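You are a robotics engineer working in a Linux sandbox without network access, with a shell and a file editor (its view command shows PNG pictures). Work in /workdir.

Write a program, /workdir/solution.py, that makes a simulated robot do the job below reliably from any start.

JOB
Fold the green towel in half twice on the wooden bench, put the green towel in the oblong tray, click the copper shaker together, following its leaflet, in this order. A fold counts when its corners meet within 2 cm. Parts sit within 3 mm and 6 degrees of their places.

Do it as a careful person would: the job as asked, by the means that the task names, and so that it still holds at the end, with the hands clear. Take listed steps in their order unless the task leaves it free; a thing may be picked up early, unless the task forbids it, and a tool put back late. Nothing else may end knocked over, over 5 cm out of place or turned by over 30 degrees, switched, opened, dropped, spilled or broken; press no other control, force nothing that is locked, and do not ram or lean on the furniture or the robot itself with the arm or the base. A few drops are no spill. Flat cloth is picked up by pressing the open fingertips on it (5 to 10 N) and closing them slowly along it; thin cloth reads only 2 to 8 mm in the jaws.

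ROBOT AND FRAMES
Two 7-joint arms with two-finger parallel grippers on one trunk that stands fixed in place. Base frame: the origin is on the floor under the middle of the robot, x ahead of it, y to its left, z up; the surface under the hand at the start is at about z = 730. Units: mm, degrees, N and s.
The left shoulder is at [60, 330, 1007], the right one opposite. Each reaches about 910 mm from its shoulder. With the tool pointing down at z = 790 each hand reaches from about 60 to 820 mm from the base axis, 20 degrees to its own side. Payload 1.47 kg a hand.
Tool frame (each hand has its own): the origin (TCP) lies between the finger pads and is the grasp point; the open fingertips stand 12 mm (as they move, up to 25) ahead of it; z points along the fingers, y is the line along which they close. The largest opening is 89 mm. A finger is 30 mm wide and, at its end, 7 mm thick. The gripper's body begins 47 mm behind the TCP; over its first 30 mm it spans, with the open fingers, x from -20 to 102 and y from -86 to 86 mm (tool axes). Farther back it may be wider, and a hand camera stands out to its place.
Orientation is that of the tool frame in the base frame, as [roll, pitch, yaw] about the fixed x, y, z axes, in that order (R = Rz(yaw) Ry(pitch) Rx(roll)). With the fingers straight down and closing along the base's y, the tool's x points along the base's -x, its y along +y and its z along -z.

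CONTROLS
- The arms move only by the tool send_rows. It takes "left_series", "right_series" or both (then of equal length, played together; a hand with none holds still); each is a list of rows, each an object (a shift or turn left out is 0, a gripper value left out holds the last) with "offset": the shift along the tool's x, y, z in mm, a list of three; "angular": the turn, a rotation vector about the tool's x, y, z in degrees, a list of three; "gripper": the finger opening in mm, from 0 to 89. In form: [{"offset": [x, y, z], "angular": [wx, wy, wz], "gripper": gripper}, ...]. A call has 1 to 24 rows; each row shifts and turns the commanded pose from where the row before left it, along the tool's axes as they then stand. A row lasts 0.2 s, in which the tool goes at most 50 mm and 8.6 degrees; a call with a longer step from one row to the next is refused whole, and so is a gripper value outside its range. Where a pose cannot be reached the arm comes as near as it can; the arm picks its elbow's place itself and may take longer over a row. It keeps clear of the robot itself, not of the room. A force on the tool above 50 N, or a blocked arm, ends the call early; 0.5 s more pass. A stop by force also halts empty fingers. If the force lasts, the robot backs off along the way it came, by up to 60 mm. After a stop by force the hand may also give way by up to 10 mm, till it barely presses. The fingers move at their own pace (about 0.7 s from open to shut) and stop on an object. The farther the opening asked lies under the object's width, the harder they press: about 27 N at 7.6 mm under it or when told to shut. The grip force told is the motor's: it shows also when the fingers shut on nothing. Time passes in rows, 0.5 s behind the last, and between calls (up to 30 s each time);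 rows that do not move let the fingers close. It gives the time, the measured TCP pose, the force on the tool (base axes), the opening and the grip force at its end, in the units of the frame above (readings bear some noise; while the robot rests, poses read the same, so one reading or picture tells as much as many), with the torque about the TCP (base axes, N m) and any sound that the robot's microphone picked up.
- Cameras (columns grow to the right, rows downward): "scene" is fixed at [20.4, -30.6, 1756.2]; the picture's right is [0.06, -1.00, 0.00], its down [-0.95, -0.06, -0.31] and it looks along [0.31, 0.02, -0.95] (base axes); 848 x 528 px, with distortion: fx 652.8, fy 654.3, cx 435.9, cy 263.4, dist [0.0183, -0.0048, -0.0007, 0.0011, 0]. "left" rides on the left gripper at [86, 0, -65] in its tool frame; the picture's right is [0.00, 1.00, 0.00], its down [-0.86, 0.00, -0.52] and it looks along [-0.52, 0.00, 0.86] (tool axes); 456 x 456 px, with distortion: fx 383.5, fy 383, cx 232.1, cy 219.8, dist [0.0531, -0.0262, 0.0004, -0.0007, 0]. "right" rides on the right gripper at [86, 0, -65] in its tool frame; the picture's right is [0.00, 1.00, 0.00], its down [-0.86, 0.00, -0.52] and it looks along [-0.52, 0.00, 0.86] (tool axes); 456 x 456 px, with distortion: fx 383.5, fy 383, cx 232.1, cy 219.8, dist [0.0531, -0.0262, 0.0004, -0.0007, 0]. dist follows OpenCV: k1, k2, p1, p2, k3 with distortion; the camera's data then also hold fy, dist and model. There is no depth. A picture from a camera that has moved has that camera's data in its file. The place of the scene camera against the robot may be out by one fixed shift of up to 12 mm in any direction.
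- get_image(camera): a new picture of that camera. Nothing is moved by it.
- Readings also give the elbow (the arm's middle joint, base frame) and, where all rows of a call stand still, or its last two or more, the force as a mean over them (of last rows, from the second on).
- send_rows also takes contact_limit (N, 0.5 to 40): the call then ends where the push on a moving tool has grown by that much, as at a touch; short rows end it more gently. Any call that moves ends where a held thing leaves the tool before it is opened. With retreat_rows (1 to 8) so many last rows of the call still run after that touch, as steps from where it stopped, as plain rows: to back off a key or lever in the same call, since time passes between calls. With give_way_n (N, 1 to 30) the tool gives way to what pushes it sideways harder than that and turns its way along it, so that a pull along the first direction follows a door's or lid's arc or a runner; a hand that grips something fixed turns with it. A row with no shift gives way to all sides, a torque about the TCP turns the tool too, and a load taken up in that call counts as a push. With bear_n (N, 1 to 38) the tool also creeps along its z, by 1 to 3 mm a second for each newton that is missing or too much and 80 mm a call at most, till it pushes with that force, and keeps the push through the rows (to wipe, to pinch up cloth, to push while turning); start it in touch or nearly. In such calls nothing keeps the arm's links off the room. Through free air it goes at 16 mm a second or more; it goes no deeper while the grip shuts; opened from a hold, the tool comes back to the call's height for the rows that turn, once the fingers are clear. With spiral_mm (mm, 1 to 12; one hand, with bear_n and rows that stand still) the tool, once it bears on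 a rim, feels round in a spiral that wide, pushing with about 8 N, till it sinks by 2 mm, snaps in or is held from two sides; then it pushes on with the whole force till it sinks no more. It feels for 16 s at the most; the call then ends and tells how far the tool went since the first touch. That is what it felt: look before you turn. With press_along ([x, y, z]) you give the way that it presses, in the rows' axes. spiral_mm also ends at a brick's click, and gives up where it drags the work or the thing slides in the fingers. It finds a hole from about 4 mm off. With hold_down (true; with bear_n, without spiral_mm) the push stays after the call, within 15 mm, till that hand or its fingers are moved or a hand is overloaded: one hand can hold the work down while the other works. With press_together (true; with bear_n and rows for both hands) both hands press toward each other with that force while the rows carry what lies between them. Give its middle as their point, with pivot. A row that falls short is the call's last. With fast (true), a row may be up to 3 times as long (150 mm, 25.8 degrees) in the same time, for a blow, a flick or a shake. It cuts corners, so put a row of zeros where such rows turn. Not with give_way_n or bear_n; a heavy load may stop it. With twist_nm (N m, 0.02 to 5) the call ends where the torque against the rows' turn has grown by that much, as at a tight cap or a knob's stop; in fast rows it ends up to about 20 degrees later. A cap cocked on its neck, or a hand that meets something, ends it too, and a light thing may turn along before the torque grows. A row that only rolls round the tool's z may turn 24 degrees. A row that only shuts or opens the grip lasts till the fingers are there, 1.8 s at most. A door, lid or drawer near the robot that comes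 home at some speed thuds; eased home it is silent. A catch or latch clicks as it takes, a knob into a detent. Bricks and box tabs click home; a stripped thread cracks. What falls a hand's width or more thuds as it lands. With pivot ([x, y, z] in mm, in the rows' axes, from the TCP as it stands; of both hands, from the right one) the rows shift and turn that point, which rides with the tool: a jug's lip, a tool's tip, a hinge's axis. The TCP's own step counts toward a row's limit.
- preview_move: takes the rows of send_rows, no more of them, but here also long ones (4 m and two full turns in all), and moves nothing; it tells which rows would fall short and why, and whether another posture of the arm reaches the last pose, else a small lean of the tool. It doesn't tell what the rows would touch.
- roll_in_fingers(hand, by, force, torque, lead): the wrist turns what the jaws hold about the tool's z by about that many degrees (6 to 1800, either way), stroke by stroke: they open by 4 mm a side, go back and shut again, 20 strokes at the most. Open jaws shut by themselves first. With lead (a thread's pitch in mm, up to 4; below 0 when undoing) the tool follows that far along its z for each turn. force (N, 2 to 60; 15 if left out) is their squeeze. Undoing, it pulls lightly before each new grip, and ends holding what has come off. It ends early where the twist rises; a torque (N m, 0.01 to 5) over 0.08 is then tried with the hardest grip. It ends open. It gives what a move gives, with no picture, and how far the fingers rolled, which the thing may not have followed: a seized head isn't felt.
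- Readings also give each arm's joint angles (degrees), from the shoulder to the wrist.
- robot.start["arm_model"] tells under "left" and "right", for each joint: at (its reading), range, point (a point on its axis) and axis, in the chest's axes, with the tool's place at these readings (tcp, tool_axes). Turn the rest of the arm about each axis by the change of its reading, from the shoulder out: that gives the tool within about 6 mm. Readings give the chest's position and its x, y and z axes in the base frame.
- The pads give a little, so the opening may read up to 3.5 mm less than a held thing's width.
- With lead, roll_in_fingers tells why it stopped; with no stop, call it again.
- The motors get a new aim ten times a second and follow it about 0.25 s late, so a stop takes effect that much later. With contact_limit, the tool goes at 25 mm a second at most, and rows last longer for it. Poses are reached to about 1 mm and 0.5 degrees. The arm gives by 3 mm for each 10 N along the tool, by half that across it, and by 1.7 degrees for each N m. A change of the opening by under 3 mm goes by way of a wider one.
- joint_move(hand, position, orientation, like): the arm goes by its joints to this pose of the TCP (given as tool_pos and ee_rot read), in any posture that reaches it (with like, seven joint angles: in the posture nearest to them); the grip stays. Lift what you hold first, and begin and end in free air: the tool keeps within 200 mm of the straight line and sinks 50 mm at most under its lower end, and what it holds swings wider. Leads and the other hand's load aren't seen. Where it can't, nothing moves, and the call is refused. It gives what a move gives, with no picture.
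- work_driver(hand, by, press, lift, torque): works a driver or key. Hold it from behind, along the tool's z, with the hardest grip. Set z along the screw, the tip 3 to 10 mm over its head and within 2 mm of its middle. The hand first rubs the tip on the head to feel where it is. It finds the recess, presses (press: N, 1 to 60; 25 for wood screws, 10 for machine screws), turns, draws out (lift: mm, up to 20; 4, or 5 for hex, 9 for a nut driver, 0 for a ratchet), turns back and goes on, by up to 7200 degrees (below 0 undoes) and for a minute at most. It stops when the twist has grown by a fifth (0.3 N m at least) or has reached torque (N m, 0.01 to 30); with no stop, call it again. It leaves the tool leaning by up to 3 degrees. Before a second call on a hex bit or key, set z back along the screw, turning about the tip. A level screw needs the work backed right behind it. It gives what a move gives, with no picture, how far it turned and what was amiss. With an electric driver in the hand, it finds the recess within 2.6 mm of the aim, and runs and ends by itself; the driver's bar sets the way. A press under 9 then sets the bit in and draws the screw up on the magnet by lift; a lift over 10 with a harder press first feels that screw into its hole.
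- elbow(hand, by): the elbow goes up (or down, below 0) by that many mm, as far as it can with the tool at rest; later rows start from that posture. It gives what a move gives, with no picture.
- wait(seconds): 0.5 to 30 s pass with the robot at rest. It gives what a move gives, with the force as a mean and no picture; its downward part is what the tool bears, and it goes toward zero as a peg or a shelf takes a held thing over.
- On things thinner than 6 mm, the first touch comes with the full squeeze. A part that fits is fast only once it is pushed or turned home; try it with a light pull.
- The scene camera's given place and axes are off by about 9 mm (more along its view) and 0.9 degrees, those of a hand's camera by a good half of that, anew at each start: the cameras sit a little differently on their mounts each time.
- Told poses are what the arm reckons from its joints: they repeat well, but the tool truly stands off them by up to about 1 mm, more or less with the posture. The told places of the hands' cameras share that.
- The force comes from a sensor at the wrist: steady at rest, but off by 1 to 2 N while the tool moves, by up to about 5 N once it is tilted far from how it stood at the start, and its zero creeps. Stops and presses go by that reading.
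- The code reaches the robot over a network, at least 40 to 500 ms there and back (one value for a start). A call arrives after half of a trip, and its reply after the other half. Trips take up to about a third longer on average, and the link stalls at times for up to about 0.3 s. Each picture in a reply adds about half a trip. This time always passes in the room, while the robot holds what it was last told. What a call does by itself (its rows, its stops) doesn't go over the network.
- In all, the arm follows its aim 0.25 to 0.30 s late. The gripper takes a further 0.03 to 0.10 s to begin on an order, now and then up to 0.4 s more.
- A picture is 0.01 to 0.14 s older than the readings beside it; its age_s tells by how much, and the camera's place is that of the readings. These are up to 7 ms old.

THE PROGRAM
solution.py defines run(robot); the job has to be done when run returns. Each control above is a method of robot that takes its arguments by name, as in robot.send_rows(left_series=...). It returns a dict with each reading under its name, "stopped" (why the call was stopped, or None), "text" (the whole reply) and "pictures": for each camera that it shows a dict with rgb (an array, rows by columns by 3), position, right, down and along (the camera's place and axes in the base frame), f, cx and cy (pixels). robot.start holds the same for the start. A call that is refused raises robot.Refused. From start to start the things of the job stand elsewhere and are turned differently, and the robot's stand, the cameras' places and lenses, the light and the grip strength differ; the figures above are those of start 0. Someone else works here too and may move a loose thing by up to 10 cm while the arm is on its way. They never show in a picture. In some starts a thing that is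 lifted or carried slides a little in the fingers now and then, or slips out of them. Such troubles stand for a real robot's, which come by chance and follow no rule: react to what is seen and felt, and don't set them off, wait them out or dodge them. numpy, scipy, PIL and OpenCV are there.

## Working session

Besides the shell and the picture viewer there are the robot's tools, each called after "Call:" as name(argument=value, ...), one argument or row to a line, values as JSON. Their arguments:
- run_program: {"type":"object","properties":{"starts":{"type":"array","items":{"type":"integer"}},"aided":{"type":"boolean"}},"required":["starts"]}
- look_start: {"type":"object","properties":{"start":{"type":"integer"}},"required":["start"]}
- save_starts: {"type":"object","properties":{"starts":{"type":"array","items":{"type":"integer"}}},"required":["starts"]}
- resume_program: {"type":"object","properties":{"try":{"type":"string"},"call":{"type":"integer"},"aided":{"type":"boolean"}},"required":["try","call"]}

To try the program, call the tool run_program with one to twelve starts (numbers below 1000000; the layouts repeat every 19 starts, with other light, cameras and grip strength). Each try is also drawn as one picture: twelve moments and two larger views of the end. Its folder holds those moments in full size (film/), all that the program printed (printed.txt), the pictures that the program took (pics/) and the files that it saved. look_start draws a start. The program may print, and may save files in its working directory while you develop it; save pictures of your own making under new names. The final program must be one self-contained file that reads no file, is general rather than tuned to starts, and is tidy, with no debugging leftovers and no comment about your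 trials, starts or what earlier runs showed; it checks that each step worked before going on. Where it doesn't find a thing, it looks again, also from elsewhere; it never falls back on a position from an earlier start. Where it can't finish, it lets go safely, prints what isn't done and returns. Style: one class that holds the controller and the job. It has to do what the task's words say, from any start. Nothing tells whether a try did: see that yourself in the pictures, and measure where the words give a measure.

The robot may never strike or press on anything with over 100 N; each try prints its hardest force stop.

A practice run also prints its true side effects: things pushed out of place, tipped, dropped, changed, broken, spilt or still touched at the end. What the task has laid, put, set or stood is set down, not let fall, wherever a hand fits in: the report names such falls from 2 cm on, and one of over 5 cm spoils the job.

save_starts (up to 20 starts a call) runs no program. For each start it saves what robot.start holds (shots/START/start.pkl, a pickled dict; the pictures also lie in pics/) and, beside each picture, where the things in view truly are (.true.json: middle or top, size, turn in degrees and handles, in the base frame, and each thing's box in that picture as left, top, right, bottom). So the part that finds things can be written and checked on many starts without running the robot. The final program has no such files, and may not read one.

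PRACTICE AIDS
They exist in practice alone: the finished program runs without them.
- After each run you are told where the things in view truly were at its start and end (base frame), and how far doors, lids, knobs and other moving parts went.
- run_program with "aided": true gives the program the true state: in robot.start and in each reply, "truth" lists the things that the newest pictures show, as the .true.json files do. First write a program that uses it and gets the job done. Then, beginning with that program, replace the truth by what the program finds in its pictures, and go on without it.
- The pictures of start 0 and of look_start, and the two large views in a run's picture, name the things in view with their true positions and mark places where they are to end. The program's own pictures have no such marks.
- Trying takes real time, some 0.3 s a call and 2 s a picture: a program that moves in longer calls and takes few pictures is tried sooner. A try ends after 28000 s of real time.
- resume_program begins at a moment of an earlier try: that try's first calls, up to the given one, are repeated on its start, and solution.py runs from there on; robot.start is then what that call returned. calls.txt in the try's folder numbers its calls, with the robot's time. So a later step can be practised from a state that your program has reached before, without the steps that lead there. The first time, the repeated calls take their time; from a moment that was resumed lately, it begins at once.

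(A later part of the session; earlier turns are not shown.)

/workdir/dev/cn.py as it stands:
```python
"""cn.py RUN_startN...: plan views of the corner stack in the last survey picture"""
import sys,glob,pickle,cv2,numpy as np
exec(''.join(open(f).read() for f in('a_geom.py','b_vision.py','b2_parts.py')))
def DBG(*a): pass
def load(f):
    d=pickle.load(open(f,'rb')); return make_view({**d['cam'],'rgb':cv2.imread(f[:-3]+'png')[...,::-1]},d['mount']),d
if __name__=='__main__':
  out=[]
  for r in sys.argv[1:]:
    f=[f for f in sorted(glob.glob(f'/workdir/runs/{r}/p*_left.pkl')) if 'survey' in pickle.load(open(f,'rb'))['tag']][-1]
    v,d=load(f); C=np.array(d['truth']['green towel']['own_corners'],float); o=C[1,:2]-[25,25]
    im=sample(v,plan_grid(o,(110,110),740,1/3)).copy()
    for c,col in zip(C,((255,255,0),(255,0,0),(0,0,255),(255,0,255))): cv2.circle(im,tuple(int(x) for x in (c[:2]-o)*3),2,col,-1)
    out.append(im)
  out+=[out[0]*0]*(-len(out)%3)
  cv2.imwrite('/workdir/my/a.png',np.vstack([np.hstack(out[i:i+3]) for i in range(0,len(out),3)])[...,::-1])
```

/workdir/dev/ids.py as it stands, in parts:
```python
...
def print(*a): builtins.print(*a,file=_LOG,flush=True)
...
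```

Call:
run_program(
  starts=[149,150,151,152,153,154,155,156,157,158,159,160],
)

```text
start 149: the program ran to its end; ended at 441 s after 222 calls; force stops 0; side effects: none; picture: runs/127_start149/film.png
truly, at the start (base frame, mm): green towel middle [505.0, 129.0, 731.0], its own corners [[662.0, 344.0, 731.0], [362.0, 347.0, 731.0], [354.0, -76.0, 731.0], [654.0, -79.0, 732.0]], 100% lying open; wooden bench top [599.0, -151.0, 730.0], turned 90.0 degrees; shaker boot middle [472.0, -175.0, 739.0], turned 39.0 degrees; shaker tin middle [456.0, -278.0, 774.0], turned 164.0 degrees; strainer middle [360.0, -131.0, 737.0], turned -27.0 degrees; shaker dome middle [626.0, -163.0, 751.0], turned 150.0 degrees; shaker cap middle [634.0, -247.0, 739.0], turned -128.0 degrees; blue box inner wall middle [478.0, -351.0, 731.0], turned to 0.0 degrees (shut 90.0, open 0.0); blue box wall top middle [478.0, -378.0, 731.0], turned to -0.0 degrees (shut 90.0, open 0.0); blue box right front ear middle [363.0, -404.0, 731.0], turned to -0.0 degrees (shut 90.0, open 0.0); blue box front wall middle [478.0, -405.0, 731.0], turned to -0.0 degrees (shut 90.0, open 0.0); blue box left front ear middle [594.0, -404.0, 731.0], turned to -0.0 degrees (shut 90.0, open 0.0); oblong tray middle [550.0, 451.0, 740.0], turned -90.0 degrees; shaker leaflet middle [799.0, -35.0, 863.0], turned -90.0 degrees; brandy middle [662.0, -329.0, 739.0], turned -90.0 degrees
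truly, at the end (base frame, mm): green towel middle [551.0, 457.0, 743.0], its own corners [[448.0, 396.0, 737.0], [454.0, 397.0, 735.0], [450.0, 398.0, 742.0], [445.0, 396.0, 738.0]], 23% lying open; wooden bench top [599.0, -151.0, 730.0], turned 90.0 degrees; tray top [550.0, 452.0, 734.0], turned -90.0 degrees; shaker boot middle [476.0, -173.0, 739.0], turned 39.0 degrees; shaker tin middle [477.0, -173.0, 778.0], turned 164.0 degrees; shaker dome middle [477.0, -173.0, 833.0], turned 149.0 degrees; shaker cap middle [477.0, -173.0, 853.0], turned -127.0 degrees; blue box right side middle [363.0, -516.0, 731.0], turned to 0.0 degrees (shut 90.0, open 0.0); blue box right front ear middle [363.0, -404.0, 731.0], turned to -0.0 degrees (shut 90.0, open 0.0); blue box right back ear middle [363.0, -626.0, 731.0], turned to 0.0 degrees (shut 90.0, open 0.0); blue box middle [478.0, -516.0, 731.0], turned -180.0 degrees; blue box front wall middle [478.0, -405.0, 731.0], turned to -0.0 degrees (shut 90.0, open 0.0); blue box wall top middle [478.0, -378.0, 731.0], turned to -0.0 degrees (shut 90.0, open 0.0); blue box inner wall middle [478.0, -351.0, 731.0], turned to 0.0 degrees (shut 90.0, open 0.0); ring handle middle [455.0, 680.0, 760.0], turned 90.0 degrees; blue box back wall middle [478.0, -627.0, 731.0], turned to -0.0 degrees (shut 90.0, open 0.0)
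truly, parts that move: blue box inner wall turns from 90 (shut) to 0 (open) degrees: 0 at the start, 0 to 0 on the way, 0 at the end; blue box wall top turns from 90 (shut) to 0 (open) degrees: -0 at the start, -0 to -0 on the way, -0 at the end; blue box right front ear turns from 90 (shut) to 0 (open) degrees: -0 at the start, -0 to -0 on the way, -0 at the end; blue box front wall turns from 90 (shut) to 0 (open) degrees: -0 at the start, -0 to -0 on the way, -0 at the end; blue box left front ear turns from 90 (shut) to 0 (open) degrees: -0 at the start, -0 to -0 on the way, -0 at the end; blue box right side turns from 90 (shut) to 0 (open) degrees: 0 at the start, 0 to 0 on the way, 0 at the end; blue box right back ear turns from 90 (shut) to 0 (open) degrees: 0 at the start, 0 to 0 on the way, 0 at the end; blue box right lid wing turns from 90 (shut) to 0 (open) degrees: 0 at the start, 0 to 0 on the way, 0 at the end

start 150: the program ran to its end; ended at 497 s after 250 calls; force stops 0; side effects: none; picture: runs/127_start150/film.png
truly, at the start (base frame, mm): green towel middle [568.0, -44.0, 731.0], its own corners [[721.0, 174.0, 731.0], [421.0, 170.0, 731.0], [422.0, -252.0, 731.0], [722.0, -248.0, 732.0]], 100% lying open; wooden bench top [699.0, -301.0, 730.0], turned 90.0 degrees; tray top [625.0, 329.0, 734.0], turned -89.0 degrees; shaker boot middle [447.0, -424.0, 739.0], turned -21.0 degrees; shaker tin middle [736.0, -310.0, 774.0], turned 73.0 degrees; strainer middle [454.0, -289.0, 737.0], turned -71.0 degrees; shaker dome middle [568.0, -296.0, 751.0], turned -158.0 degrees; shaker cap middle [533.0, -380.0, 739.0], turned 162.0 degrees; blue box right front ear middle [463.0, -554.0, 731.0], turned to -0.0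 degrees (shut 90.0, open 0.0); blue box inner wall middle [578.0, -501.0, 731.0], turned to 0.0 degrees (shut 90.0, open 0.0); blue box wall top middle [578.0, -528.0, 731.0], turned to -0.0 degrees (shut 90.0, open 0.0); oblong tray middle [625.0, 329.0, 740.0], turned -89.0 degrees; blue box front wall middle [578.0, -555.0, 731.0], turned to -0.0 degrees (shut 90.0, open 0.0); blue box right side middle [463.0, -666.0, 731.0], turned to 0.0 degrees (shut 90.0, open 0.0); blue box middle [578.0, -666.0, 731.0], turned -180.0 degrees; blue box left front ear middle [694.0, -554.0, 731.0], turned to -0.0 degrees (shut 90.0, open 0.0)
truly, at the end (base frame, mm): green towel middle [625.0, 327.0, 741.0], its own corners [[526.0, 259.0, 737.0], [529.0, 262.0, 735.0], [529.0, 257.0, 742.0], [521.0, 257.0, 739.0]], 24% lying open; wooden bench top [699.0, -301.0, 730.0], turned 90.0 degrees; tray top [625.0, 329.0, 734.0], turned -89.0 degrees; shaker boot middle [450.0, -425.0, 739.0], turned -20.0 degrees; shaker tin middle [451.0, -425.0, 778.0], turned 73.0 degrees; shaker dome middle [451.0, -425.0, 833.0], turned -165.0 degrees; shaker cap middle [451.0, -425.0, 853.0], turned 162.0 degrees; blue box right front ear middle [463.0, -554.0, 731.0], turned to -0.0 degrees (shut 90.0, open 0.0); ring handle middle [555.0, 530.0, 760.0], turned 90.0 degrees; blue box right side middle [463.0, -666.0, 731.0], turned to 0.0 degrees (shut 90.0, open 0.0); blue box inner wall middle [578.0, -501.0, 731.0], turned to 0.0 degrees (shut 90.0, open 0.0); blue box wall top middle [578.0, -528.0, 731.0], turned to -0.0 degrees (shut 90.0, open 0.0); cover ring middle [555.0, 605.0, 736.0], turned 90.0 degrees; blue box front wall middle [578.0, -555.0, 731.0], turned to -0.0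 degrees (shut 90.0, open 0.0)
truly, parts that move: blue box right front ear turns from 90 (shut) to 0 (open) degrees: -0 at the start, -0 to -0 on the way, -0 at the end; blue box inner wall turns from 90 (shut) to 0 (open) degrees: 0 at the start, 0 to 0 on the way, 0 at the end; blue box wall top turns from 90 (shut) to 0 (open) degrees: -0 at the start, -0 to -0 on the way, -0 at the end; blue box front wall turns from 90 (shut) to 0 (open) degrees: -0 at the start, -0 to -0 on the way, -0 at the end; blue box right side turns from 90 (shut) to 0 (open) degrees: 0 at the start, 0 to 0 on the way, 0 at the end; blue box left front ear turns from 90 (shut) to 0 (open) degrees: -0 at the start, -0 to -0 on the way, -0 at the end; blue box right back ear turns from 90 (shut) to 0 (open) degrees: 0 at the start, 0 to 0 on the way, 0 at the end; blue box left side turns from 90 (shut) to 0 (open) degrees: 0 at the start, 0 to 0 on the way, 0 at the end

start 151: the program ran to its end; ended at 417 s after 237 calls; force stops 0; side effects: none; picture: runs/127_start151/film.png
truly, at the start (base frame, mm): green towel middle [543.0, 72.0, 731.0], its own corners [[708.0, 281.0, 731.0], [409.0, 295.0, 731.0], [385.0, -127.0, 731.0], [684.0, -141.0, 732.0]], 100% lying open; wooden bench top [649.0, -201.0, 730.0], turned 90.0 degrees; tray top [513.0, 420.0, 734.0], turned -86.0 degrees; shaker boot middle [648.0, -273.0, 739.0], turned 91.0 degrees; shaker tin middle [570.0, -189.0, 774.0], turned 19.0 degrees; strainer middle [557.0, -331.0, 737.0], turned 17.0 degrees; shaker dome middle [436.0, -205.0, 751.0], turned 147.0 degrees; shaker cap middle [453.0, -335.0, 739.0], turned -124.0 degrees; blue box inner wall middle [528.0, -401.0, 731.0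], turned to 0.0 degrees (shut 90.0, open 0.0); blue box right front ear middle [413.0, -454.0, 731.0], turned to -0.0 degrees (shut 90.0, open 0.0); blue box wall top middle [528.0, -428.0, 731.0], turned to -0.0 degrees (shut 90.0, open 0.0); blue box front wall middle [528.0, -455.0, 731.0], turned to -0.0 degrees (shut 90.0, open 0.0); oblong tray middle [513.0, 420.0, 740.0], turned -86.0 degrees
truly, at the end (base frame, mm): green towel middle [513.0, 415.0, 740.0], its own corners [[411.0, 341.0, 737.0], [417.0, 341.0, 735.0], [422.0, 342.0, 743.0], [418.0, 337.0, 740.0]], 25% lying open; wooden bench top [649.0, -201.0, 730.0], turned 90.0 degrees; tray top [513.0, 420.0, 734.0], turned -86.0 degrees; shaker boot middle [652.0, -273.0, 739.0], turned 91.0 degrees; shaker tin middle [653.0, -273.0, 778.0], turned 19.0 degrees; shaker dome middle [653.0, -273.0, 833.0], turned 147.0 degrees; shaker cap middle [653.0, -273.0, 853.0], turned -129.0 degrees; blue box right front ear middle [413.0, -454.0, 731.0], turned to -0.0 degrees (shut 90.0, open 0.0); blue box right side middle [413.0, -566.0, 731.0], turned to 0.0 degrees (shut 90.0, open 0.0); oblong tray middle [513.0, 420.0, 740.0], turned -86.0 degrees; blue box front wall middle [528.0, -455.0, 731.0], turned to -0.0 degrees (shut 90.0, open 0.0); ring handle middle [505.0, 630.0, 760.0], turned 90.0 degrees; blue box wall top middle [528.0, -428.0, 731.0], turned to -0.0 degrees (shut 90.0, open 0.0); blue box right back ear middle [413.0, -676.0, 731.0], turned to 0.0 degrees (shut 90.0, open 0.0); blue box inner wall middle [528.0, -401.0, 731.0], turned to 0.0 degrees (shut 90.0, open 0.0); blue box middle [528.0, -566.0, 731.0], turned -180.0 degrees
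truly, parts that move: blue box inner wall turns from 90 (shut) to 0 (open) degrees: 0 at the start, 0 to 0 on the way, 0 at the end; blue box right front ear turns from 90 (shut) to 0 (open) degrees: -0 at the start, -0 to -0 on the way, -0 at the end; blue box wall top turns from 90 (shut) to 0 (open) degrees: -0 at the start, -0 to -0 on the way, -0 at the end; blue box front wall turns from 90 (shut) to 0 (open) degrees: -0 at the start, -0 to -0 on the way, -0 at the end; blue box right side turns from 90 (shut) to 0 (open) degrees: 0 at the start, 0 to 0 on the way, 0 at the end; blue box right back ear turns from 90 (shut) to 0 (open) degrees: 0 at the start, 0 to 0 on the way, 0 at the end; blue box back wall turns from 90 (shut) to 0 (open) degrees: -0 at the start, -0 to -0 on the way, -0 at the end; blue box left front ear turns from 90 (shut) to 0 (open) degrees: -0 at the start, -0 to -0 on the way, -0 at the end

start 152: the program ran to its end; ended at 374 s after 210 calls; force stops 0; side effects: none; picture: runs/127_start152/film.png
truly, at the start (base frame, mm): green towel middle [405.0, 29.0, 731.0], its own corners [[563.0, 244.0, 731.0], [262.0, 247.0, 731.0], [254.0, -176.0, 731.0], [554.0, -179.0, 732.0]], 100% lying open; wooden bench top [499.0, -251.0, 730.0], turned 90.0 degrees; tray top [375.0, 375.0, 734.0], turned -90.0 degrees; shaker boot middle [414.0, -257.0, 739.0], turned 8.0 degrees; shaker tin middle [443.0, -345.0, 774.0], turned -84.0 degrees; strainer middle [294.0, -267.0, 737.0], turned 77.0 degrees; shaker dome middle [514.0, -225.0, 751.0], turned 74.0 degrees; shaker cap middle [264.0, -369.0, 739.0], turned -141.0 degrees; blue box inner wall middle [378.0, -451.0, 731.0], turned to 0.0 degrees (shut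 90.0, open 0.0); blue box wall top middle [378.0, -478.0, 731.0], turned to -0.0 degrees (shut 90.0, open 0.0); brandy middle [562.0, -430.0, 739.0], turned -90.0 degrees; blue box front wall middle [378.0, -505.0, 731.0], turned to -0.0 degrees (shut 90.0, open 0.0); blue box left front ear middle [494.0, -504.0, 731.0], turned to -0.0 degrees (shut 90.0, open 0.0); blue box right front ear middle [263.0, -504.0, 731.0], turned to -0.0 degrees (shut 90.0, open 0.0); curacao middle [562.0, -535.0, 739.0], turned -90.0 degrees; shaker leaflet middle [702.0, -170.0, 863.0], turned -90.0 degrees
truly, at the end (base frame, mm): green towel middle [381.0, 376.0, 742.0], its own corners [[276.0, 315.0, 737.0], [283.0, 315.0, 735.0], [280.0, 317.0, 742.0], [274.0, 314.0, 738.0]], 23% lying open; wooden bench top [499.0, -251.0, 730.0], turned 90.0 degrees; tray top [375.0, 375.0, 734.0], turned -90.0 degrees; shaker boot middle [416.0, -256.0, 739.0], turned 8.0 degrees; shaker tin middle [417.0, -255.0, 778.0], turned -84.0 degrees; shaker dome middle [417.0, -255.0, 833.0], turned 74.0 degrees; shaker cap middle [417.0, -255.0, 853.0], turned -140.0 degrees; ring handle middle [355.0, 580.0, 760.0], turned 90.0 degrees; blue box right front ear middle [263.0, -504.0, 731.0], turned to -0.0 degrees (shut 90.0, open 0.0); blue box wall top middle [378.0, -478.0, 731.0], turned to -0.0 degrees (shut 90.0, open 0.0); blue box inner wall middle [378.0, -451.0, 731.0], turned to 0.0 degrees (shut 90.0, open 0.0); blue box front wall middle [378.0, -505.0, 731.0], turned to -0.0 degrees (shut 90.0, open 0.0); oblong tray middle [375.0, 375.0, 740.0], turned -90.0 degrees; green shot cup middle [440.0, 580.0, 758.0], turned 90.0 degrees; blue box right side middle [263.0, -616.0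, 731.0], turned to 0.0 degrees (shut 90.0, open 0.0); blue box middle [378.0, -616.0, 731.0], turned -180.0 degrees
truly, parts that move: blue box inner wall turns from 90 (shut) to 0 (open) degrees: 0 at the start, 0 to 0 on the way, 0 at the end; blue box wall top turns from 90 (shut) to 0 (open) degrees: -0 at the start, -0 to -0 on the way, -0 at the end; blue box front wall turns from 90 (shut) to 0 (open) degrees: -0 at the start, -0 to -0 on the way, -0 at the end; blue box left front ear turns from 90 (shut) to 0 (open) degrees: -0 at the start, -0 to -0 on the way, -0 at the end; blue box right front ear turns from 90 (shut) to 0 (open) degrees: -0 at the start, -0 to -0 on the way, -0 at the end; blue box right side turns from 90 (shut) to 0 (open) degrees: 0 at the start, 0 to 0 on the way, 0 at the end; blue box left side turns from 90 (shut) to 0 (open) degrees: 0 at the start, 0 to 0 on the way, 0 at the end

start 153: the program ran to its end; ended at 422 s after 242 calls; force stops 0; side effects: none; picture: runs/127_start153/film.png
truly, at the start (base frame, mm): green towel middle [537.0, 39.0, 731.0], its own corners [[690.0, 255.0, 731.0], [390.0, 253.0, 731.0], [390.0, -170.0, 731.0], [690.0, -166.0, 732.0]], 100% lying open; wooden bench top [649.0, -251.0, 730.0], turned 90.0 degrees; shaker boot middle [499.0, -354.0, 739.0], turned -81.0 degrees; shaker tin middle [654.0, -279.0, 774.0], turned 81.0 degrees; strainer middle [495.0, -266.0, 737.0], turned -4.0 degrees; shaker dome middle [405.0, -267.0, 751.0], turned -80.0 degrees; shaker cap middle [381.0, -362.0, 739.0], turned -176.0 degrees; blue box inner wall middle [528.0, -451.0, 731.0], turned to 0.0 degrees (shut 90.0, open 0.0); blue box right front ear middle [413.0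, -504.0, 731.0], turned to -0.0 degrees (shut 90.0, open 0.0); blue box wall top middle [528.0, -478.0, 731.0], turned to -0.0 degrees (shut 90.0, open 0.0); blue box front wall middle [528.0, -505.0, 731.0], turned to -0.0 degrees (shut 90.0, open 0.0); blue box right side middle [413.0, -616.0, 731.0], turned to 0.0 degrees (shut 90.0, open 0.0); blue box left front ear middle [644.0, -504.0, 731.0], turned to -0.0 degrees (shut 90.0, open 0.0); blue box middle [528.0, -616.0, 731.0], turned -180.0 degrees; brandy middle [712.0, -429.0, 739.0], turned -90.0 degrees; curacao middle [712.0, -534.0, 739.0], turned -90.0 degrees
truly, at the end (base frame, mm): green towel middle [546.0, 350.0, 741.0], its own corners [[446.0, 283.0, 738.0], [449.0, 287.0, 735.0], [446.0, 284.0, 743.0], [440.0, 281.0, 740.0]], 24% lying open; wooden bench top [649.0, -251.0, 730.0], turned 90.0 degrees; tray top [541.0, 354.0, 734.0], turned -89.0 degrees; shaker boot middle [502.0, -354.0, 739.0], turned -81.0 degrees; shaker tin middle [503.0, -354.0, 778.0], turned 96.0 degrees; shaker dome middle [503.0, -354.0, 833.0], turned -80.0 degrees; shaker cap middle [503.0, -354.0, 853.0], turned -176.0 degrees; blue box right front ear middle [413.0, -504.0, 731.0], turned to -0.0 degrees (shut 90.0, open 0.0); blue box right side middle [413.0, -616.0, 731.0], turned to 0.0 degrees (shut 90.0, open 0.0); ring handle middle [505.0, 580.0, 760.0], turned 90.0 degrees; blue box wall top middle [528.0, -478.0, 731.0], turned to -0.0 degrees (shut 90.0, open 0.0); blue box inner wall middle [528.0, -451.0, 731.0], turned to 0.0 degrees (shut 90.0, open 0.0); blue box front wall middle [528.0, -505.0, 731.0], turned to -0.0 degrees (shut 90.0, open 0.0); oblong tray middle [541.0, 354.0, 740.0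], turned -89.0 degrees; cover ring middle [505.0, 655.0, 736.0], turned 90.0 degrees; blue box middle [528.0, -616.0, 731.0], turned -180.0 degrees
truly, parts that move: blue box inner wall turns from 90 (shut) to 0 (open) degrees: 0 at the start, 0 to 0 on the way, 0 at the end; blue box right front ear turns from 90 (shut) to 0 (open) degrees: -0 at the start, -0 to -0 on the way, -0 at the end; blue box wall top turns from 90 (shut) to 0 (open) degrees: -0 at the start, -0 to -0 on the way, -0 at the end; blue box front wall turns from 90 (shut) to 0 (open) degrees: -0 at the start, -0 to -0 on the way, -0 at the end; blue box right side turns from 90 (shut) to 0 (open) degrees: 0 at the start, 0 to 0 on the way, 0 at the end; blue box left front ear turns from 90 (shut) to 0 (open) degrees: -0 at the start, -0 to -0 on the way, -0 at the end; blue box right back ear turns from 90 (shut) to 0 (open) degrees: 0 at the start, 0 to 0 on the way, 0 at the end; blue box left side turns from 90 (shut) to 0 (open) degrees: 0 at the start, 0 to 0 on the way, 0 at the end

start 154: the program ran to its end; ended at 449 s after 244 calls; force stops 0; side effects: none; picture: runs/127_start154/film.png
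truly, at the start (base frame, mm): green towel middle [505.0, 29.0, 731.0], its own corners [[663.0, 244.0, 731.0], [362.0, 247.0, 731.0], [354.0, -176.0, 731.0], [654.0, -179.0, 732.0]], 100% lying open; wooden bench top [599.0, -251.0, 730.0], turned 90.0 degrees; shaker boot middle [463.0, -249.0, 739.0], turned -140.0 degrees; shaker tin middle [456.0, -364.0, 774.0], turned 99.0 degrees; strainer middle [349.0, -268.0, 737.0], turned 23.0 degrees; shaker dome middle [591.0, -318.0, 751.0], turned -44.0 degrees; shaker cap middle [616.0, -224.0, 739.0], turned 118.0 degrees; blue box inner wall middle [478.0, -451.0, 731.0], turned to 0.0 degrees (shut 90.0, open 0.0); blue box wall top middle [478.0, -478.0, 731.0], turned to -0.0 degrees (shut 90.0, open 0.0); blue box front wall middle [478.0, -505.0, 731.0], turned to -0.0 degrees (shut 90.0, open 0.0); blue box right front ear middle [363.0, -504.0, 731.0], turned to -0.0 degrees (shut 90.0, open 0.0); brandy middle [662.0, -429.0, 739.0], turned -90.0 degrees; blue box left front ear middle [594.0, -504.0, 731.0], turned to -0.0 degrees (shut 90.0, open 0.0); curacao middle [662.0, -534.0, 739.0], turned -90.0 degrees; blue box middle [478.0, -616.0, 731.0], turned -180.0 degrees; blue box right side middle [363.0, -616.0, 731.0], turned to 0.0 degrees (shut 90.0, open 0.0)
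truly, at the end (base frame, mm): green towel middle [499.0, 364.0, 743.0], its own corners [[391.0, 308.0, 736.0], [396.0, 309.0, 735.0], [397.0, 310.0, 746.0], [388.0, 317.0, 740.0]], 24% lying open; wooden bench top [599.0, -251.0, 730.0], turned 90.0 degrees; tray top [499.0, 364.0, 734.0], turned -93.0 degrees; shaker boot middle [465.0, -248.0, 739.0], turned -140.0 degrees; shaker tin middle [466.0, -248.0, 778.0], turned 99.0 degrees; shaker dome middle [466.0, -248.0, 833.0], turned -47.0 degrees; shaker cap middle [466.0, -248.0, 853.0], turned 117.0 degrees; blue box right front ear middle [363.0, -504.0, 731.0], turned to -0.0 degrees (shut 90.0, open 0.0); ring handle middle [455.0, 580.0, 760.0], turned 90.0 degrees; blue box right side middle [363.0, -616.0, 731.0], turned to 0.0 degrees (shut 90.0, open 0.0); blue box wall top middle [478.0, -478.0, 731.0], turned to -0.0 degrees (shut 90.0, open 0.0); blue box inner wall middle [478.0, -451.0, 731.0], turned to 0.0 degrees (shut 90.0, open 0.0); blue box front wall middle [478.0, -505.0, 731.0], turned to -0.0 degrees (shut 90.0, open 0.0); oblong tray middle [499.0, 364.0, 740.0], turned -93.0 degrees; blue box middle [478.0, -616.0, 731.0], turned -180.0 degrees; green shot cup middle [540.0, 580.0, 758.0], turned 90.0 degrees
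truly, parts that move: blue box inner wall turns from 90 (shut) to 0 (open) degrees: 0 at the start, 0 to 0 on the way, 0 at the end; blue box wall top turns from 90 (shut) to 0 (open) degrees: -0 at the start, -0 to -0 on the way, -0 at the end; blue box front wall turns from 90 (shut) to 0 (open) degrees: -0 at the start, -0 to -0 on the way, -0 at the end; blue box right front ear turns from 90 (shut) to 0 (open) degrees: -0 at the start, -0 to -0 on the way, -0 at the end; blue box left front ear turns from 90 (shut) to 0 (open) degrees: -0 at the start, -0 to -0 on the way, -0 at the end; blue box right side turns from 90 (shut) to 0 (open) degrees: 0 at the start, 0 to 0 on the way, 0 at the end; blue box back wall turns from 90 (shut) to 0 (open) degrees: -0 at the start, -0 to -0 on the way, -0 at the end; blue box left side turns from 90 (shut) to 0 (open) degrees: 0 at the start, 0 to 0 on the way, 0 at the end

start 155: the program ran to its end; ended at 420 s after 236 calls; force stops 0; side effects: none; picture: runs/127_start155/film.png
truly, at the start (base frame, mm): green towel middle [616.0, -54.0, 731.0], its own corners [[773.0, 161.0, 731.0], [473.0, 163.0, 731.0], [466.0, -259.0, 731.0], [765.0, -261.0, 732.0]], 100% lying open; wooden bench top [699.0, -351.0, 730.0], turned 90.0 degrees; shaker boot middle [609.0, -368.0, 739.0], turned -37.0 degrees; shaker tin middle [680.0, -458.0, 774.0], turned 104.0 degrees; strainer middle [471.0, -418.0, 737.0], turned 136.0 degrees; shaker dome middle [703.0, -371.0, 751.0], turned 80.0 degrees; shaker cap middle [550.0, -462.0, 739.0], turned 114.0 degrees; blue box right front ear middle [463.0, -604.0, 731.0], turned to -0.0 degrees (shut 90.0, open 0.0); blue box inner wall middle [578.0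, -551.0, 731.0], turned to 0.0 degrees (shut 90.0, open 0.0); blue box wall top middle [578.0, -578.0, 731.0], turned to -0.0 degrees (shut 90.0, open 0.0); blue box front wall middle [578.0, -605.0, 731.0], turned to -0.0 degrees (shut 90.0, open 0.0); blue box right side middle [463.0, -716.0, 731.0], turned to 0.0 degrees (shut 90.0, open 0.0); blue box middle [578.0, -716.0, 731.0], turned -180.0 degrees
truly, at the end (base frame, mm): green towel middle [644.0, 282.0, 741.0], its own corners [[541.0, 216.0, 737.0], [549.0, 218.0, 735.0], [543.0, 226.0, 746.0], [537.0, 216.0, 739.0]], 23% lying open; wooden bench top [699.0, -351.0, 730.0], turned 90.0 degrees; tray top [644.0, 276.0, 734.0], turned -91.0 degrees; shaker boot middle [612.0, -368.0, 739.0], turned -37.0 degrees; shaker tin middle [613.0, -368.0, 778.0], turned 103.0 degrees; shaker dome middle [613.0, -368.0, 833.0], turned 79.0 degrees; shaker cap middle [613.0, -367.0, 854.0], turned 114.0 degrees; blue box right front ear middle [463.0, -604.0, 731.0], turned to -0.0 degrees (shut 90.0, open 0.0); ring handle middle [555.0, 480.0, 760.0], turned 90.0 degrees; cover ring middle [555.0, 555.0, 736.0], turned 90.0 degrees; blue box inner wall middle [578.0, -551.0, 731.0], turned to 0.0 degrees (shut 90.0, open 0.0); foot collar middle [555.0, 630.0, 745.0], turned 90.0 degrees; blue box right side middle [463.0, -716.0, 731.0], turned to 0.0 degrees (shut 90.0, open 0.0); blue box wall top middle [578.0, -578.0, 731.0], turned to -0.0 degrees (shut 90.0, open 0.0); blue box front wall middle [578.0, -605.0, 731.0], turned to -0.0 degrees (shut 90.0, open 0.0); green shot cup middle [640.0, 480.0, 758.0], turned 90.0 degrees
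truly, parts that move: blue box right front ear turns from 90 (shut) to 0 (open) degrees: -0 at the start, -0 to -0 on the way, -0 at the end; blue box inner wall turns from 90 (shut) to 0 (open) degrees: 0 at the start, 0 to 0 on the way, 0 at the end; blue box wall top turns from 90 (shut) to 0 (open) degrees: -0 at the start, -0 to -0 on the way, -0 at the end; blue box front wall turns from 90 (shut) to 0 (open) degrees: -0 at the start, -0 to -0 on the way, -0 at the end; blue box right side turns from 90 (shut) to 0 (open) degrees: 0 at the start, 0 to 0 on the way, 0 at the end; blue box left front ear turns from 90 (shut) to 0 (open) degrees: -0 at the start, -0 to -0 on the way, -0 at the end; blue box left side turns from 90 (shut) to 0 (open) degrees: 0 at the start, 0 to 0 on the way, 0 at the end

start 156: the program ran to its end; ended at 423 s after 230 calls; force stops 0; side effects: none; picture: runs/127_start156/film.png
truly, at the start (base frame, mm): green towel middle [455.0, 29.0, 731.0], its own corners [[613.0, 244.0, 731.0], [312.0, 247.0, 731.0], [304.0, -176.0, 731.0], [604.0, -179.0, 732.0]], 100% lying open; wooden bench top [549.0, -251.0, 730.0], turned 90.0 degrees; tray top [427.0, 360.0, 734.0], turned -93.0 degrees; shaker boot middle [462.0, -243.0, 739.0], turned 174.0 degrees; shaker tin middle [525.0, -385.0, 774.0], turned 73.0 degrees; strainer middle [342.0, -294.0, 737.0], turned 156.0 degrees; shaker dome middle [570.0, -266.0, 751.0], turned 119.0 degrees; shaker cap middle [361.0, -215.0, 739.0], turned -96.0 degrees; blue box inner wall middle [428.0, -451.0, 731.0], turned to 0.0 degrees (shut 90.0, open 0.0); blue box wall top middle [428.0, -478.0, 731.0], turned to -0.0 degrees (shut 90.0, open 0.0); blue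 box front wall middle [428.0, -505.0, 731.0], turned to -0.0 degrees (shut 90.0, open 0.0); brandy middle [612.0, -430.0, 739.0], turned -90.0 degrees; blue box left front ear middle [544.0, -504.0, 731.0], turned to -0.0 degrees (shut 90.0, open 0.0); blue box right front ear middle [313.0, -504.0, 731.0], turned to -0.0 degrees (shut 90.0, open 0.0); shaker leaflet middle [737.0, -161.0, 863.0], turned -89.0 degrees; curacao middle [612.0, -535.0, 739.0], turned -90.0 degrees
truly, at the end (base frame, mm): green towel middle [432.0, 365.0, 742.0], its own corners [[327.0, 308.0, 736.0], [332.0, 310.0, 735.0], [329.0, 308.0, 740.0], [322.0, 306.0, 738.0]], 23% lying open; wooden bench top [549.0, -251.0, 730.0], turned 90.0 degrees; tray top [427.0, 363.0, 734.0], turned -94.0 degrees; shaker boot middle [465.0, -242.0, 739.0], turned 175.0 degrees; shaker tin middle [466.0, -242.0, 778.0], turned 76.0 degrees; shaker dome middle [466.0, -242.0, 833.0], turned 119.0 degrees; shaker cap middle [466.0, -241.0, 854.0], turned -98.0 degrees; blue box right front ear middle [313.0, -504.0, 731.0], turned to -0.0 degrees (shut 90.0, open 0.0); ring handle middle [405.0, 580.0, 760.0], turned 90.0 degrees; blue box wall top middle [428.0, -478.0, 731.0], turned to -0.0 degrees (shut 90.0, open 0.0); blue box inner wall middle [428.0, -451.0, 731.0], turned to 0.0 degrees (shut 90.0, open 0.0); blue box front wall middle [428.0, -505.0, 731.0], turned to -0.0 degrees (shut 90.0, open 0.0); blue box right side middle [313.0, -616.0, 731.0], turned to 0.0 degrees (shut 90.0, open 0.0); oblong tray middle [427.0, 363.0, 740.0], turned -94.0 degrees; green shot cup middle [490.0, 580.0, 758.0], turned 90.0 degrees; blue box middle [428.0, -616.0, 731.0], turned -180.0 degrees
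truly, parts that move: blue box inner wall turns from 90 (shut) to 0 (open) degrees: 0 at the start, 0 to 0 on the way, 0 at the end; blue box wall top turns from 90 (shut) to 0 (open) degrees: -0 at the start, -0 to -0 on the way, -0 at the end; blue box front wall turns from 90 (shut) to 0 (open) degrees: -0 at the start, -0 to -0 on the way, -0 at the end; blue box left front ear turns from 90 (shut) to 0 (open) degrees: -0 at the start, -0 to -0 on the way, -0 at the end; blue box right front ear turns from 90 (shut) to 0 (open) degrees: -0 at the start, -0 to -0 on the way, -0 at the end; blue box right side turns from 90 (shut) to 0 (open) degrees: 0 at the start, 0 to 0 on the way, 0 at the end; blue box right back ear turns from 90 (shut) to 0 (open) degrees: 0 at the start, 0 to 0 on the way, 0 at the end; blue box left side turns from 90 (shut) to 0 (open) degrees: 0 at the start, 0 to 0 on the way, 0 at the end

start 157: the program ran to its end; ended at 419 s after 235 calls; force stops 0; side effects: none; picture: runs/127_start157/film.png
truly, at the start (base frame, mm): green towel middle [517.0, 37.0, 731.0], its own corners [[670.0, 255.0, 731.0], [370.0, 252.0, 731.0], [370.0, -171.0, 731.0], [670.0, -168.0, 732.0]], 100% lying open; wooden bench top [599.0, -251.0, 730.0], turned 90.0 degrees; tray top [504.0, 363.0, 734.0], turned -89.0 degrees; shaker boot middle [503.0, -258.0, 739.0], turned 57.0 degrees; shaker tin middle [540.0, -371.0, 774.0], turned 102.0 degrees; strainer middle [405.0, -259.0, 737.0], turned -152.0 degrees; shaker dome middle [603.0, -280.0, 751.0], turned 75.0 degrees; shaker cap middle [369.0, -358.0, 739.0], turned -136.0 degrees; blue box inner wall middle [478.0, -451.0, 731.0], turned to 0.0 degrees (shut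 90.0, open 0.0); blue box wall top middle [478.0, -478.0, 731.0], turned to -0.0 degrees (shut 90.0, open 0.0); blue box front wall middle [478.0, -505.0, 731.0], turned to -0.0 degrees (shut 90.0, open 0.0); blue box right front ear middle [363.0, -504.0, 731.0], turned to -0.0 degrees (shut 90.0, open 0.0); blue box left front ear middle [594.0, -504.0, 731.0], turned to -0.0 degrees (shut 90.0, open 0.0); brandy middle [662.0, -429.0, 739.0], turned -90.0 degrees; shaker leaflet middle [783.0, -135.0, 863.0], turned -86.0 degrees; oblong tray middle [504.0, 363.0, 740.0], turned -89.0 degrees
truly, at the end (base frame, mm): green towel middle [506.0, 383.0, 742.0], its own corners [[402.0, 319.0, 737.0], [407.0, 324.0, 735.0], [407.0, 324.0, 744.0], [400.0, 322.0, 737.0]], 23% lying open; wooden bench top [599.0, -251.0, 730.0], turned 90.0 degrees; tray top [505.0, 366.0, 734.0], turned -90.0 degrees; shaker boot middle [506.0, -258.0, 739.0], turned 57.0 degrees; shaker tin middle [507.0, -258.0, 778.0], turned 103.0 degrees; shaker dome middle [507.0, -258.0, 833.0], turned 71.0 degrees; shaker cap middle [507.0, -258.0, 853.0], turned -136.0 degrees; blue box right front ear middle [363.0, -504.0, 731.0], turned to -0.0 degrees (shut 90.0, open 0.0); ring handle middle [455.0, 580.0, 760.0], turned 90.0 degrees; blue box right side middle [363.0, -616.0, 731.0], turned to 0.0 degrees (shut 90.0, open 0.0); blue box wall top middle [478.0, -478.0, 731.0], turned to -0.0 degrees (shut 90.0, open 0.0); blue box inner wall middle [478.0, -451.0, 731.0], turned to 0.0 degrees (shut 90.0, open 0.0); blue box front wall middle [478.0, -505.0, 731.0], turned to -0.0 degrees (shut 90.0, open 0.0); oblong tray middle [505.0, 366.0, 740.0], turned -90.0 degrees; blue box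 middle [478.0, -616.0, 731.0], turned -180.0 degrees; green shot cup middle [540.0, 580.0, 758.0], turned 90.0 degrees
truly, parts that move: blue box inner wall turns from 90 (shut) to 0 (open) degrees: 0 at the start, 0 to 0 on the way, 0 at the end; blue box wall top turns from 90 (shut) to 0 (open) degrees: -0 at the start, -0 to -0 on the way, -0 at the end; blue box front wall turns from 90 (shut) to 0 (open) degrees: -0 at the start, -0 to -0 on the way, -0 at the end; blue box right front ear turns from 90 (shut) to 0 (open) degrees: -0 at the start, -0 to -0 on the way, -0 at the end; blue box left front ear turns from 90 (shut) to 0 (open) degrees: -0 at the start, -0 to -0 on the way, -0 at the end; blue box right side turns from 90 (shut) to 0 (open) degrees: 0 at the start, 0 to 0 on the way, 0 at the end; blue box right back ear turns from 90 (shut) to 0 (open) degrees: 0 at the start, 0 to 0 on the way, 0 at the end; blue box back wall turns from 90 (shut) to 0 (open) degrees: -0 at the start, -0 to -0 on the way, -0 at the end

start 158: the program ran to its end; ended at 482 s after 243 calls; force stops 0; side effects: none; picture: runs/127_start158/film.png
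truly, at the start (base frame, mm): green towel middle [421.0, 38.0, 731.0], its own corners [[579.0, 252.0, 731.0], [279.0, 256.0, 731.0], [270.0, -167.0, 731.0], [569.0, -170.0, 732.0]], 100% lying open; wooden bench top [499.0, -251.0, 730.0], turned 90.0 degrees; tray top [390.0, 373.0, 734.0], turned -92.0 degrees; shaker boot middle [387.0, -353.0, 739.0], turned 180.0 degrees; shaker tin middle [286.0, -370.0, 774.0], turned 55.0 degrees; strainer middle [227.0, -257.0, 737.0], turned 58.0 degrees; shaker dome middle [480.0, -324.0, 751.0], turned -131.0 degrees; shaker cap middle [328.0, -254.0, 739.0], turned 73.0 degrees; blue box left front ear middle [494.0, -504.0, 731.0], turned to -0.0 degrees (shut 90.0, open 0.0); blue box inner wall middle [378.0, -451.0, 731.0], turned to 0.0 degrees (shut 90.0, open 0.0); blue box wall top middle [378.0, -478.0, 731.0], turned to -0.0 degrees (shut 90.0, open 0.0); blue box front wall middle [378.0, -506.0, 731.0], turned to -0.0 degrees (shut 90.0, open 0.0); brandy middle [562.0, -430.0, 739.0], turned -90.0 degrees; curacao middle [562.0, -535.0, 739.0], turned -90.0 degrees; blue box left side middle [494.0, -616.0, 731.0], turned to 0.0 degrees (shut 90.0, open 0.0); blue box middle [378.0, -616.0, 731.0], turned 180.0 degrees
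truly, at the end (base frame, mm): green towel middle [388.0, 372.0, 741.0], its own corners [[285.0, 313.0, 736.0], [288.0, 312.0, 735.0], [286.0, 310.0, 742.0], [279.0, 309.0, 738.0]], 24% lying open; wooden bench top [499.0, -251.0, 730.0], turned 90.0 degrees; tray top [390.0, 373.0, 734.0], turned -92.0 degrees; shaker boot middle [390.0, -354.0, 739.0], turned -180.0 degrees; shaker tin middle [391.0, -354.0, 778.0], turned 53.0 degrees; shaker dome middle [391.0, -354.0, 833.0], turned -130.0 degrees; shaker cap middle [391.0, -354.0, 854.0], turned 73.0 degrees; ring handle middle [355.0, 580.0, 760.0], turned 90.0 degrees; blue box right front ear middle [262.0, -504.0, 731.0], turned to -0.0 degrees (shut 90.0, open 0.0); blue box wall top middle [378.0, -478.0, 731.0], turned to -0.0 degrees (shut 90.0, open 0.0); blue box inner wall middle [378.0, -451.0, 731.0], turned to 0.0 degrees (shut 90.0, open 0.0); blue box front wall middle [378.0, -506.0, 731.0], turned to -0.0 degrees (shut 90.0, open 0.0); oblong tray middle [390.0, 373.0, 740.0], turned -92.0 degrees; green shot cup middle [440.0, 580.0, 758.0], turned 90.0 degrees; blue box right side middle [262.0, -616.0, 731.0], turned to 0.0 degrees (shut 90.0, open 0.0); blue box middle [378.0, -616.0, 731.0], turned 180.0 degrees
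truly, parts that move: blue box left front ear turns from 90 (shut) to 0 (open) degrees: -0 at the start, -0 to -0 on the way, -0 at the end; blue box inner wall turns from 90 (shut) to 0 (open) degrees: 0 at the start, 0 to 0 on the way, 0 at the end; blue box wall top turns from 90 (shut) to 0 (open) degrees: -0 at the start, -0 to -0 on the way, -0 at the end; blue box front wall turns from 90 (shut) to 0 (open) degrees: -0 at the start, -0 to -0 on the way, -0 at the end; blue box left side turns from 90 (shut) to 0 (open) degrees: 0 at the start, 0 to 0 on the way, 0 at the end; blue box right front ear turns from 90 (shut) to 0 (open) degrees: -0 at the start, -0 to -0 on the way, -0 at the end; blue box right side turns from 90 (shut) to 0 (open) degrees: 0 at the start, 0 to 0 on the way, 0 at the end

start 159: the program ran to its end; ended at 441 s after 234 calls; force stops 0; side effects: none; picture: runs/127_start159/film.png
truly, at the start (base frame, mm): green towel middle [520.0, 128.0, 731.0], its own corners [[692.0, 332.0, 731.0], [393.0, 355.0, 731.0], [356.0, -66.0, 731.0], [654.0, -89.0, 732.0]], 100% lying open; wooden bench top [599.0, -151.0, 730.0], turned 90.0 degrees; tray top [474.0, 460.0, 734.0], turned -91.0 degrees; shaker boot middle [495.0, -143.0, 739.0], turned -98.0 degrees; shaker tin middle [571.0, -295.0, 774.0], turned -179.0 degrees; strainer middle [394.0, -156.0, 737.0], turned -144.0 degrees; shaker dome middle [632.0, -202.0, 751.0], turned 68.0 degrees; shaker cap middle [486.0, -279.0, 739.0], turned -117.0 degrees; blue box inner wall middle [478.0, -351.0, 731.0], turned to 0.0 degrees (shut 90.0, open 0.0); blue box wall top middle [478.0, -378.0, 731.0], turned to -0.0 degrees (shut 90.0, open 0.0);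 blue box front wall middle [478.0, -405.0, 731.0], turned to -0.0 degrees (shut 90.0, open 0.0); blue box right front ear middle [363.0, -404.0, 731.0], turned to -0.0 degrees (shut 90.0, open 0.0); brandy middle [662.0, -329.0, 739.0], turned -90.0 degrees; blue box left front ear middle [594.0, -404.0, 731.0], turned to -0.0 degrees (shut 90.0, open 0.0); oblong tray middle [474.0, 460.0, 740.0], turned -91.0 degrees; shaker leaflet middle [802.0, -70.0, 863.0], turned -90.0 degrees
truly, at the end (base frame, mm): green towel middle [472.0, 459.0, 741.0], its own corners [[360.0, 399.0, 737.0], [366.0, 403.0, 735.0], [378.0, 397.0, 745.0], [365.0, 397.0, 738.0]], 25% lying open; wooden bench top [599.0, -151.0, 730.0], turned 90.0 degrees; tray top [474.0, 460.0, 734.0], turned -91.0 degrees; shaker boot middle [497.0, -142.0, 739.0], turned -98.0 degrees; shaker tin middle [499.0, -142.0, 778.0], turned -178.0 degrees; shaker dome middle [498.0, -142.0, 833.0], turned 68.0 degrees; shaker cap middle [498.0, -142.0, 853.0], turned -118.0 degrees; blue box right side middle [363.0, -516.0, 731.0], turned to 0.0 degrees (shut 90.0, open 0.0); blue box right front ear middle [363.0, -404.0, 731.0], turned to -0.0 degrees (shut 90.0, open 0.0); oblong tray middle [474.0, 460.0, 740.0], turned -91.0 degrees; blue box right back ear middle [363.0, -626.0, 731.0], turned to 0.0 degrees (shut 90.0, open 0.0); blue box middle [478.0, -516.0, 731.0], turned -180.0 degrees; blue box front wall middle [478.0, -405.0, 731.0], turned to -0.0 degrees (shut 90.0, open 0.0); blue box wall top middle [478.0, -378.0, 731.0], turned to -0.0 degrees (shut 90.0, open 0.0); blue box inner wall middle [478.0, -351.0, 731.0], turned to 0.0 degrees (shut 90.0, open 0.0); ring handle middle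 [455.0, 680.0, 760.0], turned 90.0 degrees
truly, parts that move: blue box inner wall turns from 90 (shut) to 0 (open) degrees: 0 at the start, 0 to 0 on the way, 0 at the end; blue box wall top turns from 90 (shut) to 0 (open) degrees: -0 at the start, -0 to -0 on the way, -0 at the end; blue box front wall turns from 90 (shut) to 0 (open) degrees: -0 at the start, -0 to -0 on the way, -0 at the end; blue box right front ear turns from 90 (shut) to 0 (open) degrees: -0 at the start, -0 to -0 on the way, -0 at the end; blue box left front ear turns from 90 (shut) to 0 (open) degrees: -0 at the start, -0 to -0 on the way, -0 at the end; blue box right side turns from 90 (shut) to 0 (open) degrees: 0 at the start, 0 to 0 on the way, 0 at the end; blue box right back ear turns from 90 (shut) to 0 (open) degrees: 0 at the start, 0 to 0 on the way, 0 at the end; blue box back wall turns from 90 (shut) to 0 (open) degrees: -0 at the start, -0 to -0 on the way, -0 at the end

start 160: the program ran to its end; ended at 510 s after 244 calls; force stops 0; side effects: none; picture: runs/127_start160/film.png
truly, at the start (base frame, mm): green towel middle [605.0, -71.0, 731.0], its own corners [[763.0, 144.0, 731.0], [462.0, 147.0, 731.0], [454.0, -276.0, 731.0], [754.0, -279.0, 732.0]], 100% lying open; wooden bench top [699.0, -351.0, 730.0], turned 90.0 degrees; tray top [582.0, 280.0, 734.0], turned -90.0 degrees; shaker boot middle [582.0, -407.0, 739.0], turned -4.0 degrees; shaker tin middle [494.0, -433.0, 774.0], turned 82.0 degrees; strainer middle [498.0, -350.0, 737.0], turned -172.0 degrees; shaker dome middle [674.0, -408.0, 751.0], turned 83.0 degrees; shaker cap middle [574.0, -481.0, 739.0], turned -71.0 degrees; blue box right front ear middle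 [462.0, -604.0, 731.0], turned to -0.0 degrees (shut 90.0, open 0.0); blue box inner wall middle [578.0, -551.0, 731.0], turned to 0.0 degrees (shut 90.0, open 0.0); blue box wall top middle [578.0, -578.0, 731.0], turned to -0.0 degrees (shut 90.0, open 0.0); blue box front wall middle [578.0, -606.0, 731.0], turned to -0.0 degrees (shut 90.0, open 0.0); oblong tray middle [582.0, 280.0, 740.0], turned -90.0 degrees
truly, at the end (base frame, mm): green towel middle [584.0, 289.0, 742.0], its own corners [[479.0, 227.0, 737.0], [484.0, 228.0, 735.0], [479.0, 235.0, 742.0], [478.0, 228.0, 738.0]], 24% lying open; wooden bench top [699.0, -351.0, 730.0], turned 90.0 degrees; tray top [582.0, 280.0, 734.0], turned -90.0 degrees; shaker boot middle [585.0, -408.0, 739.0], turned -3.0 degrees; shaker tin middle [586.0, -408.0, 778.0], turned 82.0 degrees; shaker dome middle [586.0, -408.0, 833.0], turned 83.0 degrees; shaker cap middle [586.0, -408.0, 853.0], turned -51.0 degrees; blue box right front ear middle [462.0, -604.0, 731.0], turned to -0.0 degrees (shut 90.0, open 0.0); ring handle middle [555.0, 480.0, 760.0], turned 90.0 degrees; cover ring middle [555.0, 555.0, 736.0], turned 90.0 degrees; blue box inner wall middle [578.0, -551.0, 731.0], turned to 0.0 degrees (shut 90.0, open 0.0); blue box right side middle [462.0, -716.0, 731.0], turned to 0.0 degrees (shut 90.0, open 0.0); blue box wall top middle [578.0, -578.0, 731.0], turned to -0.0 degrees (shut 90.0, open 0.0); blue box front wall middle [578.0, -606.0, 731.0], turned to -0.0 degrees (shut 90.0, open 0.0); green shot cup middle [640.0, 480.0, 758.0], turned 90.0 degrees
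truly, parts that move: blue box right front ear turns from 90 (shut) to 0 (open) degrees: -0 at the start, -0 to -0 on the way, -0 at the end; blue box inner wall turns from 90 (shut) to 0 (open) degrees: 0 at the start, 0 to 0 on the way, 0 at the end; blue box wall top turns from 90 (shut) to 0 (open) degrees: -0 at the start, -0 to -0 on the way, -0 at the end; blue box front wall turns from 90 (shut) to 0 (open) degrees: -0 at the start, -0 to -0 on the way, -0 at the end; blue box right side turns from 90 (shut) to 0 (open) degrees: 0 at the start, 0 to 0 on the way, 0 at the end; blue box left front ear turns from 90 (shut) to 0 (open) degrees: -0 at the start, -0 to -0 on the way, -0 at the end; blue box left side turns from 90 (shut) to 0 (open) degrees: 0 at the start, 0 to 0 on the way, 0 at the end
```

```bash
cd /workdir; for d in runs/127_start*; do echo "$d: $(cat $d/printed.txt | tail -3)"; done; ls runs/127_start149; cat dev/le.py; python3 - <<'E'
import numpy as np, itertools
C={149:[[448,396,737],[454,397,735],[450,398,742],[445,396,738]],150:[[526,259,737],[529,262,735],[529,257,742],[521,257,739]],151:[[411,341,737],[417,341,735],[422,342,743],[418,337,740]],152:[[276,315,737],[283,315,735],[280,317,742],[274,314,738]],153:[[446,283,738],[449,287,735],[446,284,743],[440,281,740]],154:[[391,308,736],[396,309,735],[397,310,746],[388,317,740]],155:[[541,216,737],[549,218,735],[543,226,746],[537,216,739]],156:[[327,308,736],[332,310,735],[329,308,740],[322,306,738]],157:[[402,319,737],[407,324,735],[407,324,744],[400,322,737]],158:[[285,313,736],[288,312,735],[286,310,742],[279,309,738]],159:[[360,399,737],[366,403,735],[378,397,745],[365,397,738]],160:[[479,227,737],[484,228,735],[479,235,742],[478,228,738]]}
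for k,c in C.items():
    c=np.array(c,float); print(k, round(max(np.linalg.norm(a-b) for a,b in itertools.combinations(c,2)),1))
E
```

```text
runs/127_start149: 
runs/127_start150: 
runs/127_start151: 
runs/127_start152: 
runs/127_start153: 
runs/127_start154: 
runs/127_start155: 
runs/127_start156: 
runs/127_start157: 
runs/127_start158: 
runs/127_start159: 
runs/127_start160: 
calls.txt
film
film.png
pics
printed.txt
solution.py
"""le.py RUN: last towel survey of each start, as a plan view"""
import sys
exec(open('cn.py').read().split("if __name__")[0]); out=[]
for r in sys.argv[1:]:
 for d in sorted(glob.glob(f'/workdir/runs/{r}_*')):
    p=[l.split()[2] for l in open(d+'/log.txt') if 'PIC' in l and 'survey_towel' in l][-1]; v,k=load(f'{d}/{p}.pkl'); t=k['truth']['green towel']
    im=sample(v,plan_grid(np.array(t['centre'][:2])-[135,110],(270,220),742,1/1.35)).transpose(1,0,2)[::-1,::-1].copy()
    cv2.putText(im,f"{d[-11:]} {t['lies_open']} {t['top_z']:.0f}",(4,16),0,0.5,(255,255,0),1); out.append(im)
n=min(len(out),4); out+=[out[0]*0]*(-len(out)%n); cv2.imwrite('/workdir/my/a.png',np.vstack([np.hstack(out[i:i+n]) for i in range(0,len(out),n)])[...,::-1])
149 9.5
150 10.2
151 12.6
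152 9.5
153 11.9
154 12.9
155 14.9
156 11.2
157 10.1
158 9.9
159 19.8
160 11.1
```

```bash
cd /workdir/dev; python3 le.py 127
```

```text
Traceback (most recent call last):
  File "/workdir/dev/le.py", line 6, in <module>
    p=[l.split()[2] for l in open(d+'/log.txt') if 'PIC' in l and 'survey_towel' in l][-1]; v,k=load(f'{d}/{p}.pkl'); t=k['truth']['green towel']
                             ~~~~^^^^^^^^^^^^^^
FileNotFoundError: [Errno 2] No such file or directory: '/workdir/runs/127_start149/log.txt'
```

```bash
cd /workdir; ls runs/127_start159/film; python3 - <<'E'
import cv2,glob,numpy as np
out=[]
for d in sorted(glob.glob('runs/127_start*')):
    f=sorted(glob.glob(d+'/film/*'))
    im=cv2.imread(f[-1]); 
    out.append((d,f[-1],im.shape))
print(out[:2])
E
```

```text
00_0s.png
01_22s.png
02_47s.png
03_73s.png
04_99s.png
05_129s.png
06_149s.png
07_179s.png
08_228s.png
09_288s.png
10_358s.png
11_441s.png
[('runs/127_start149', 'runs/127_start149/film/11_441s.png', (400, 640, 3)), ('runs/127_start150', 'runs/127_start150/film/11_497s.png', (400, 640, 3))]
```

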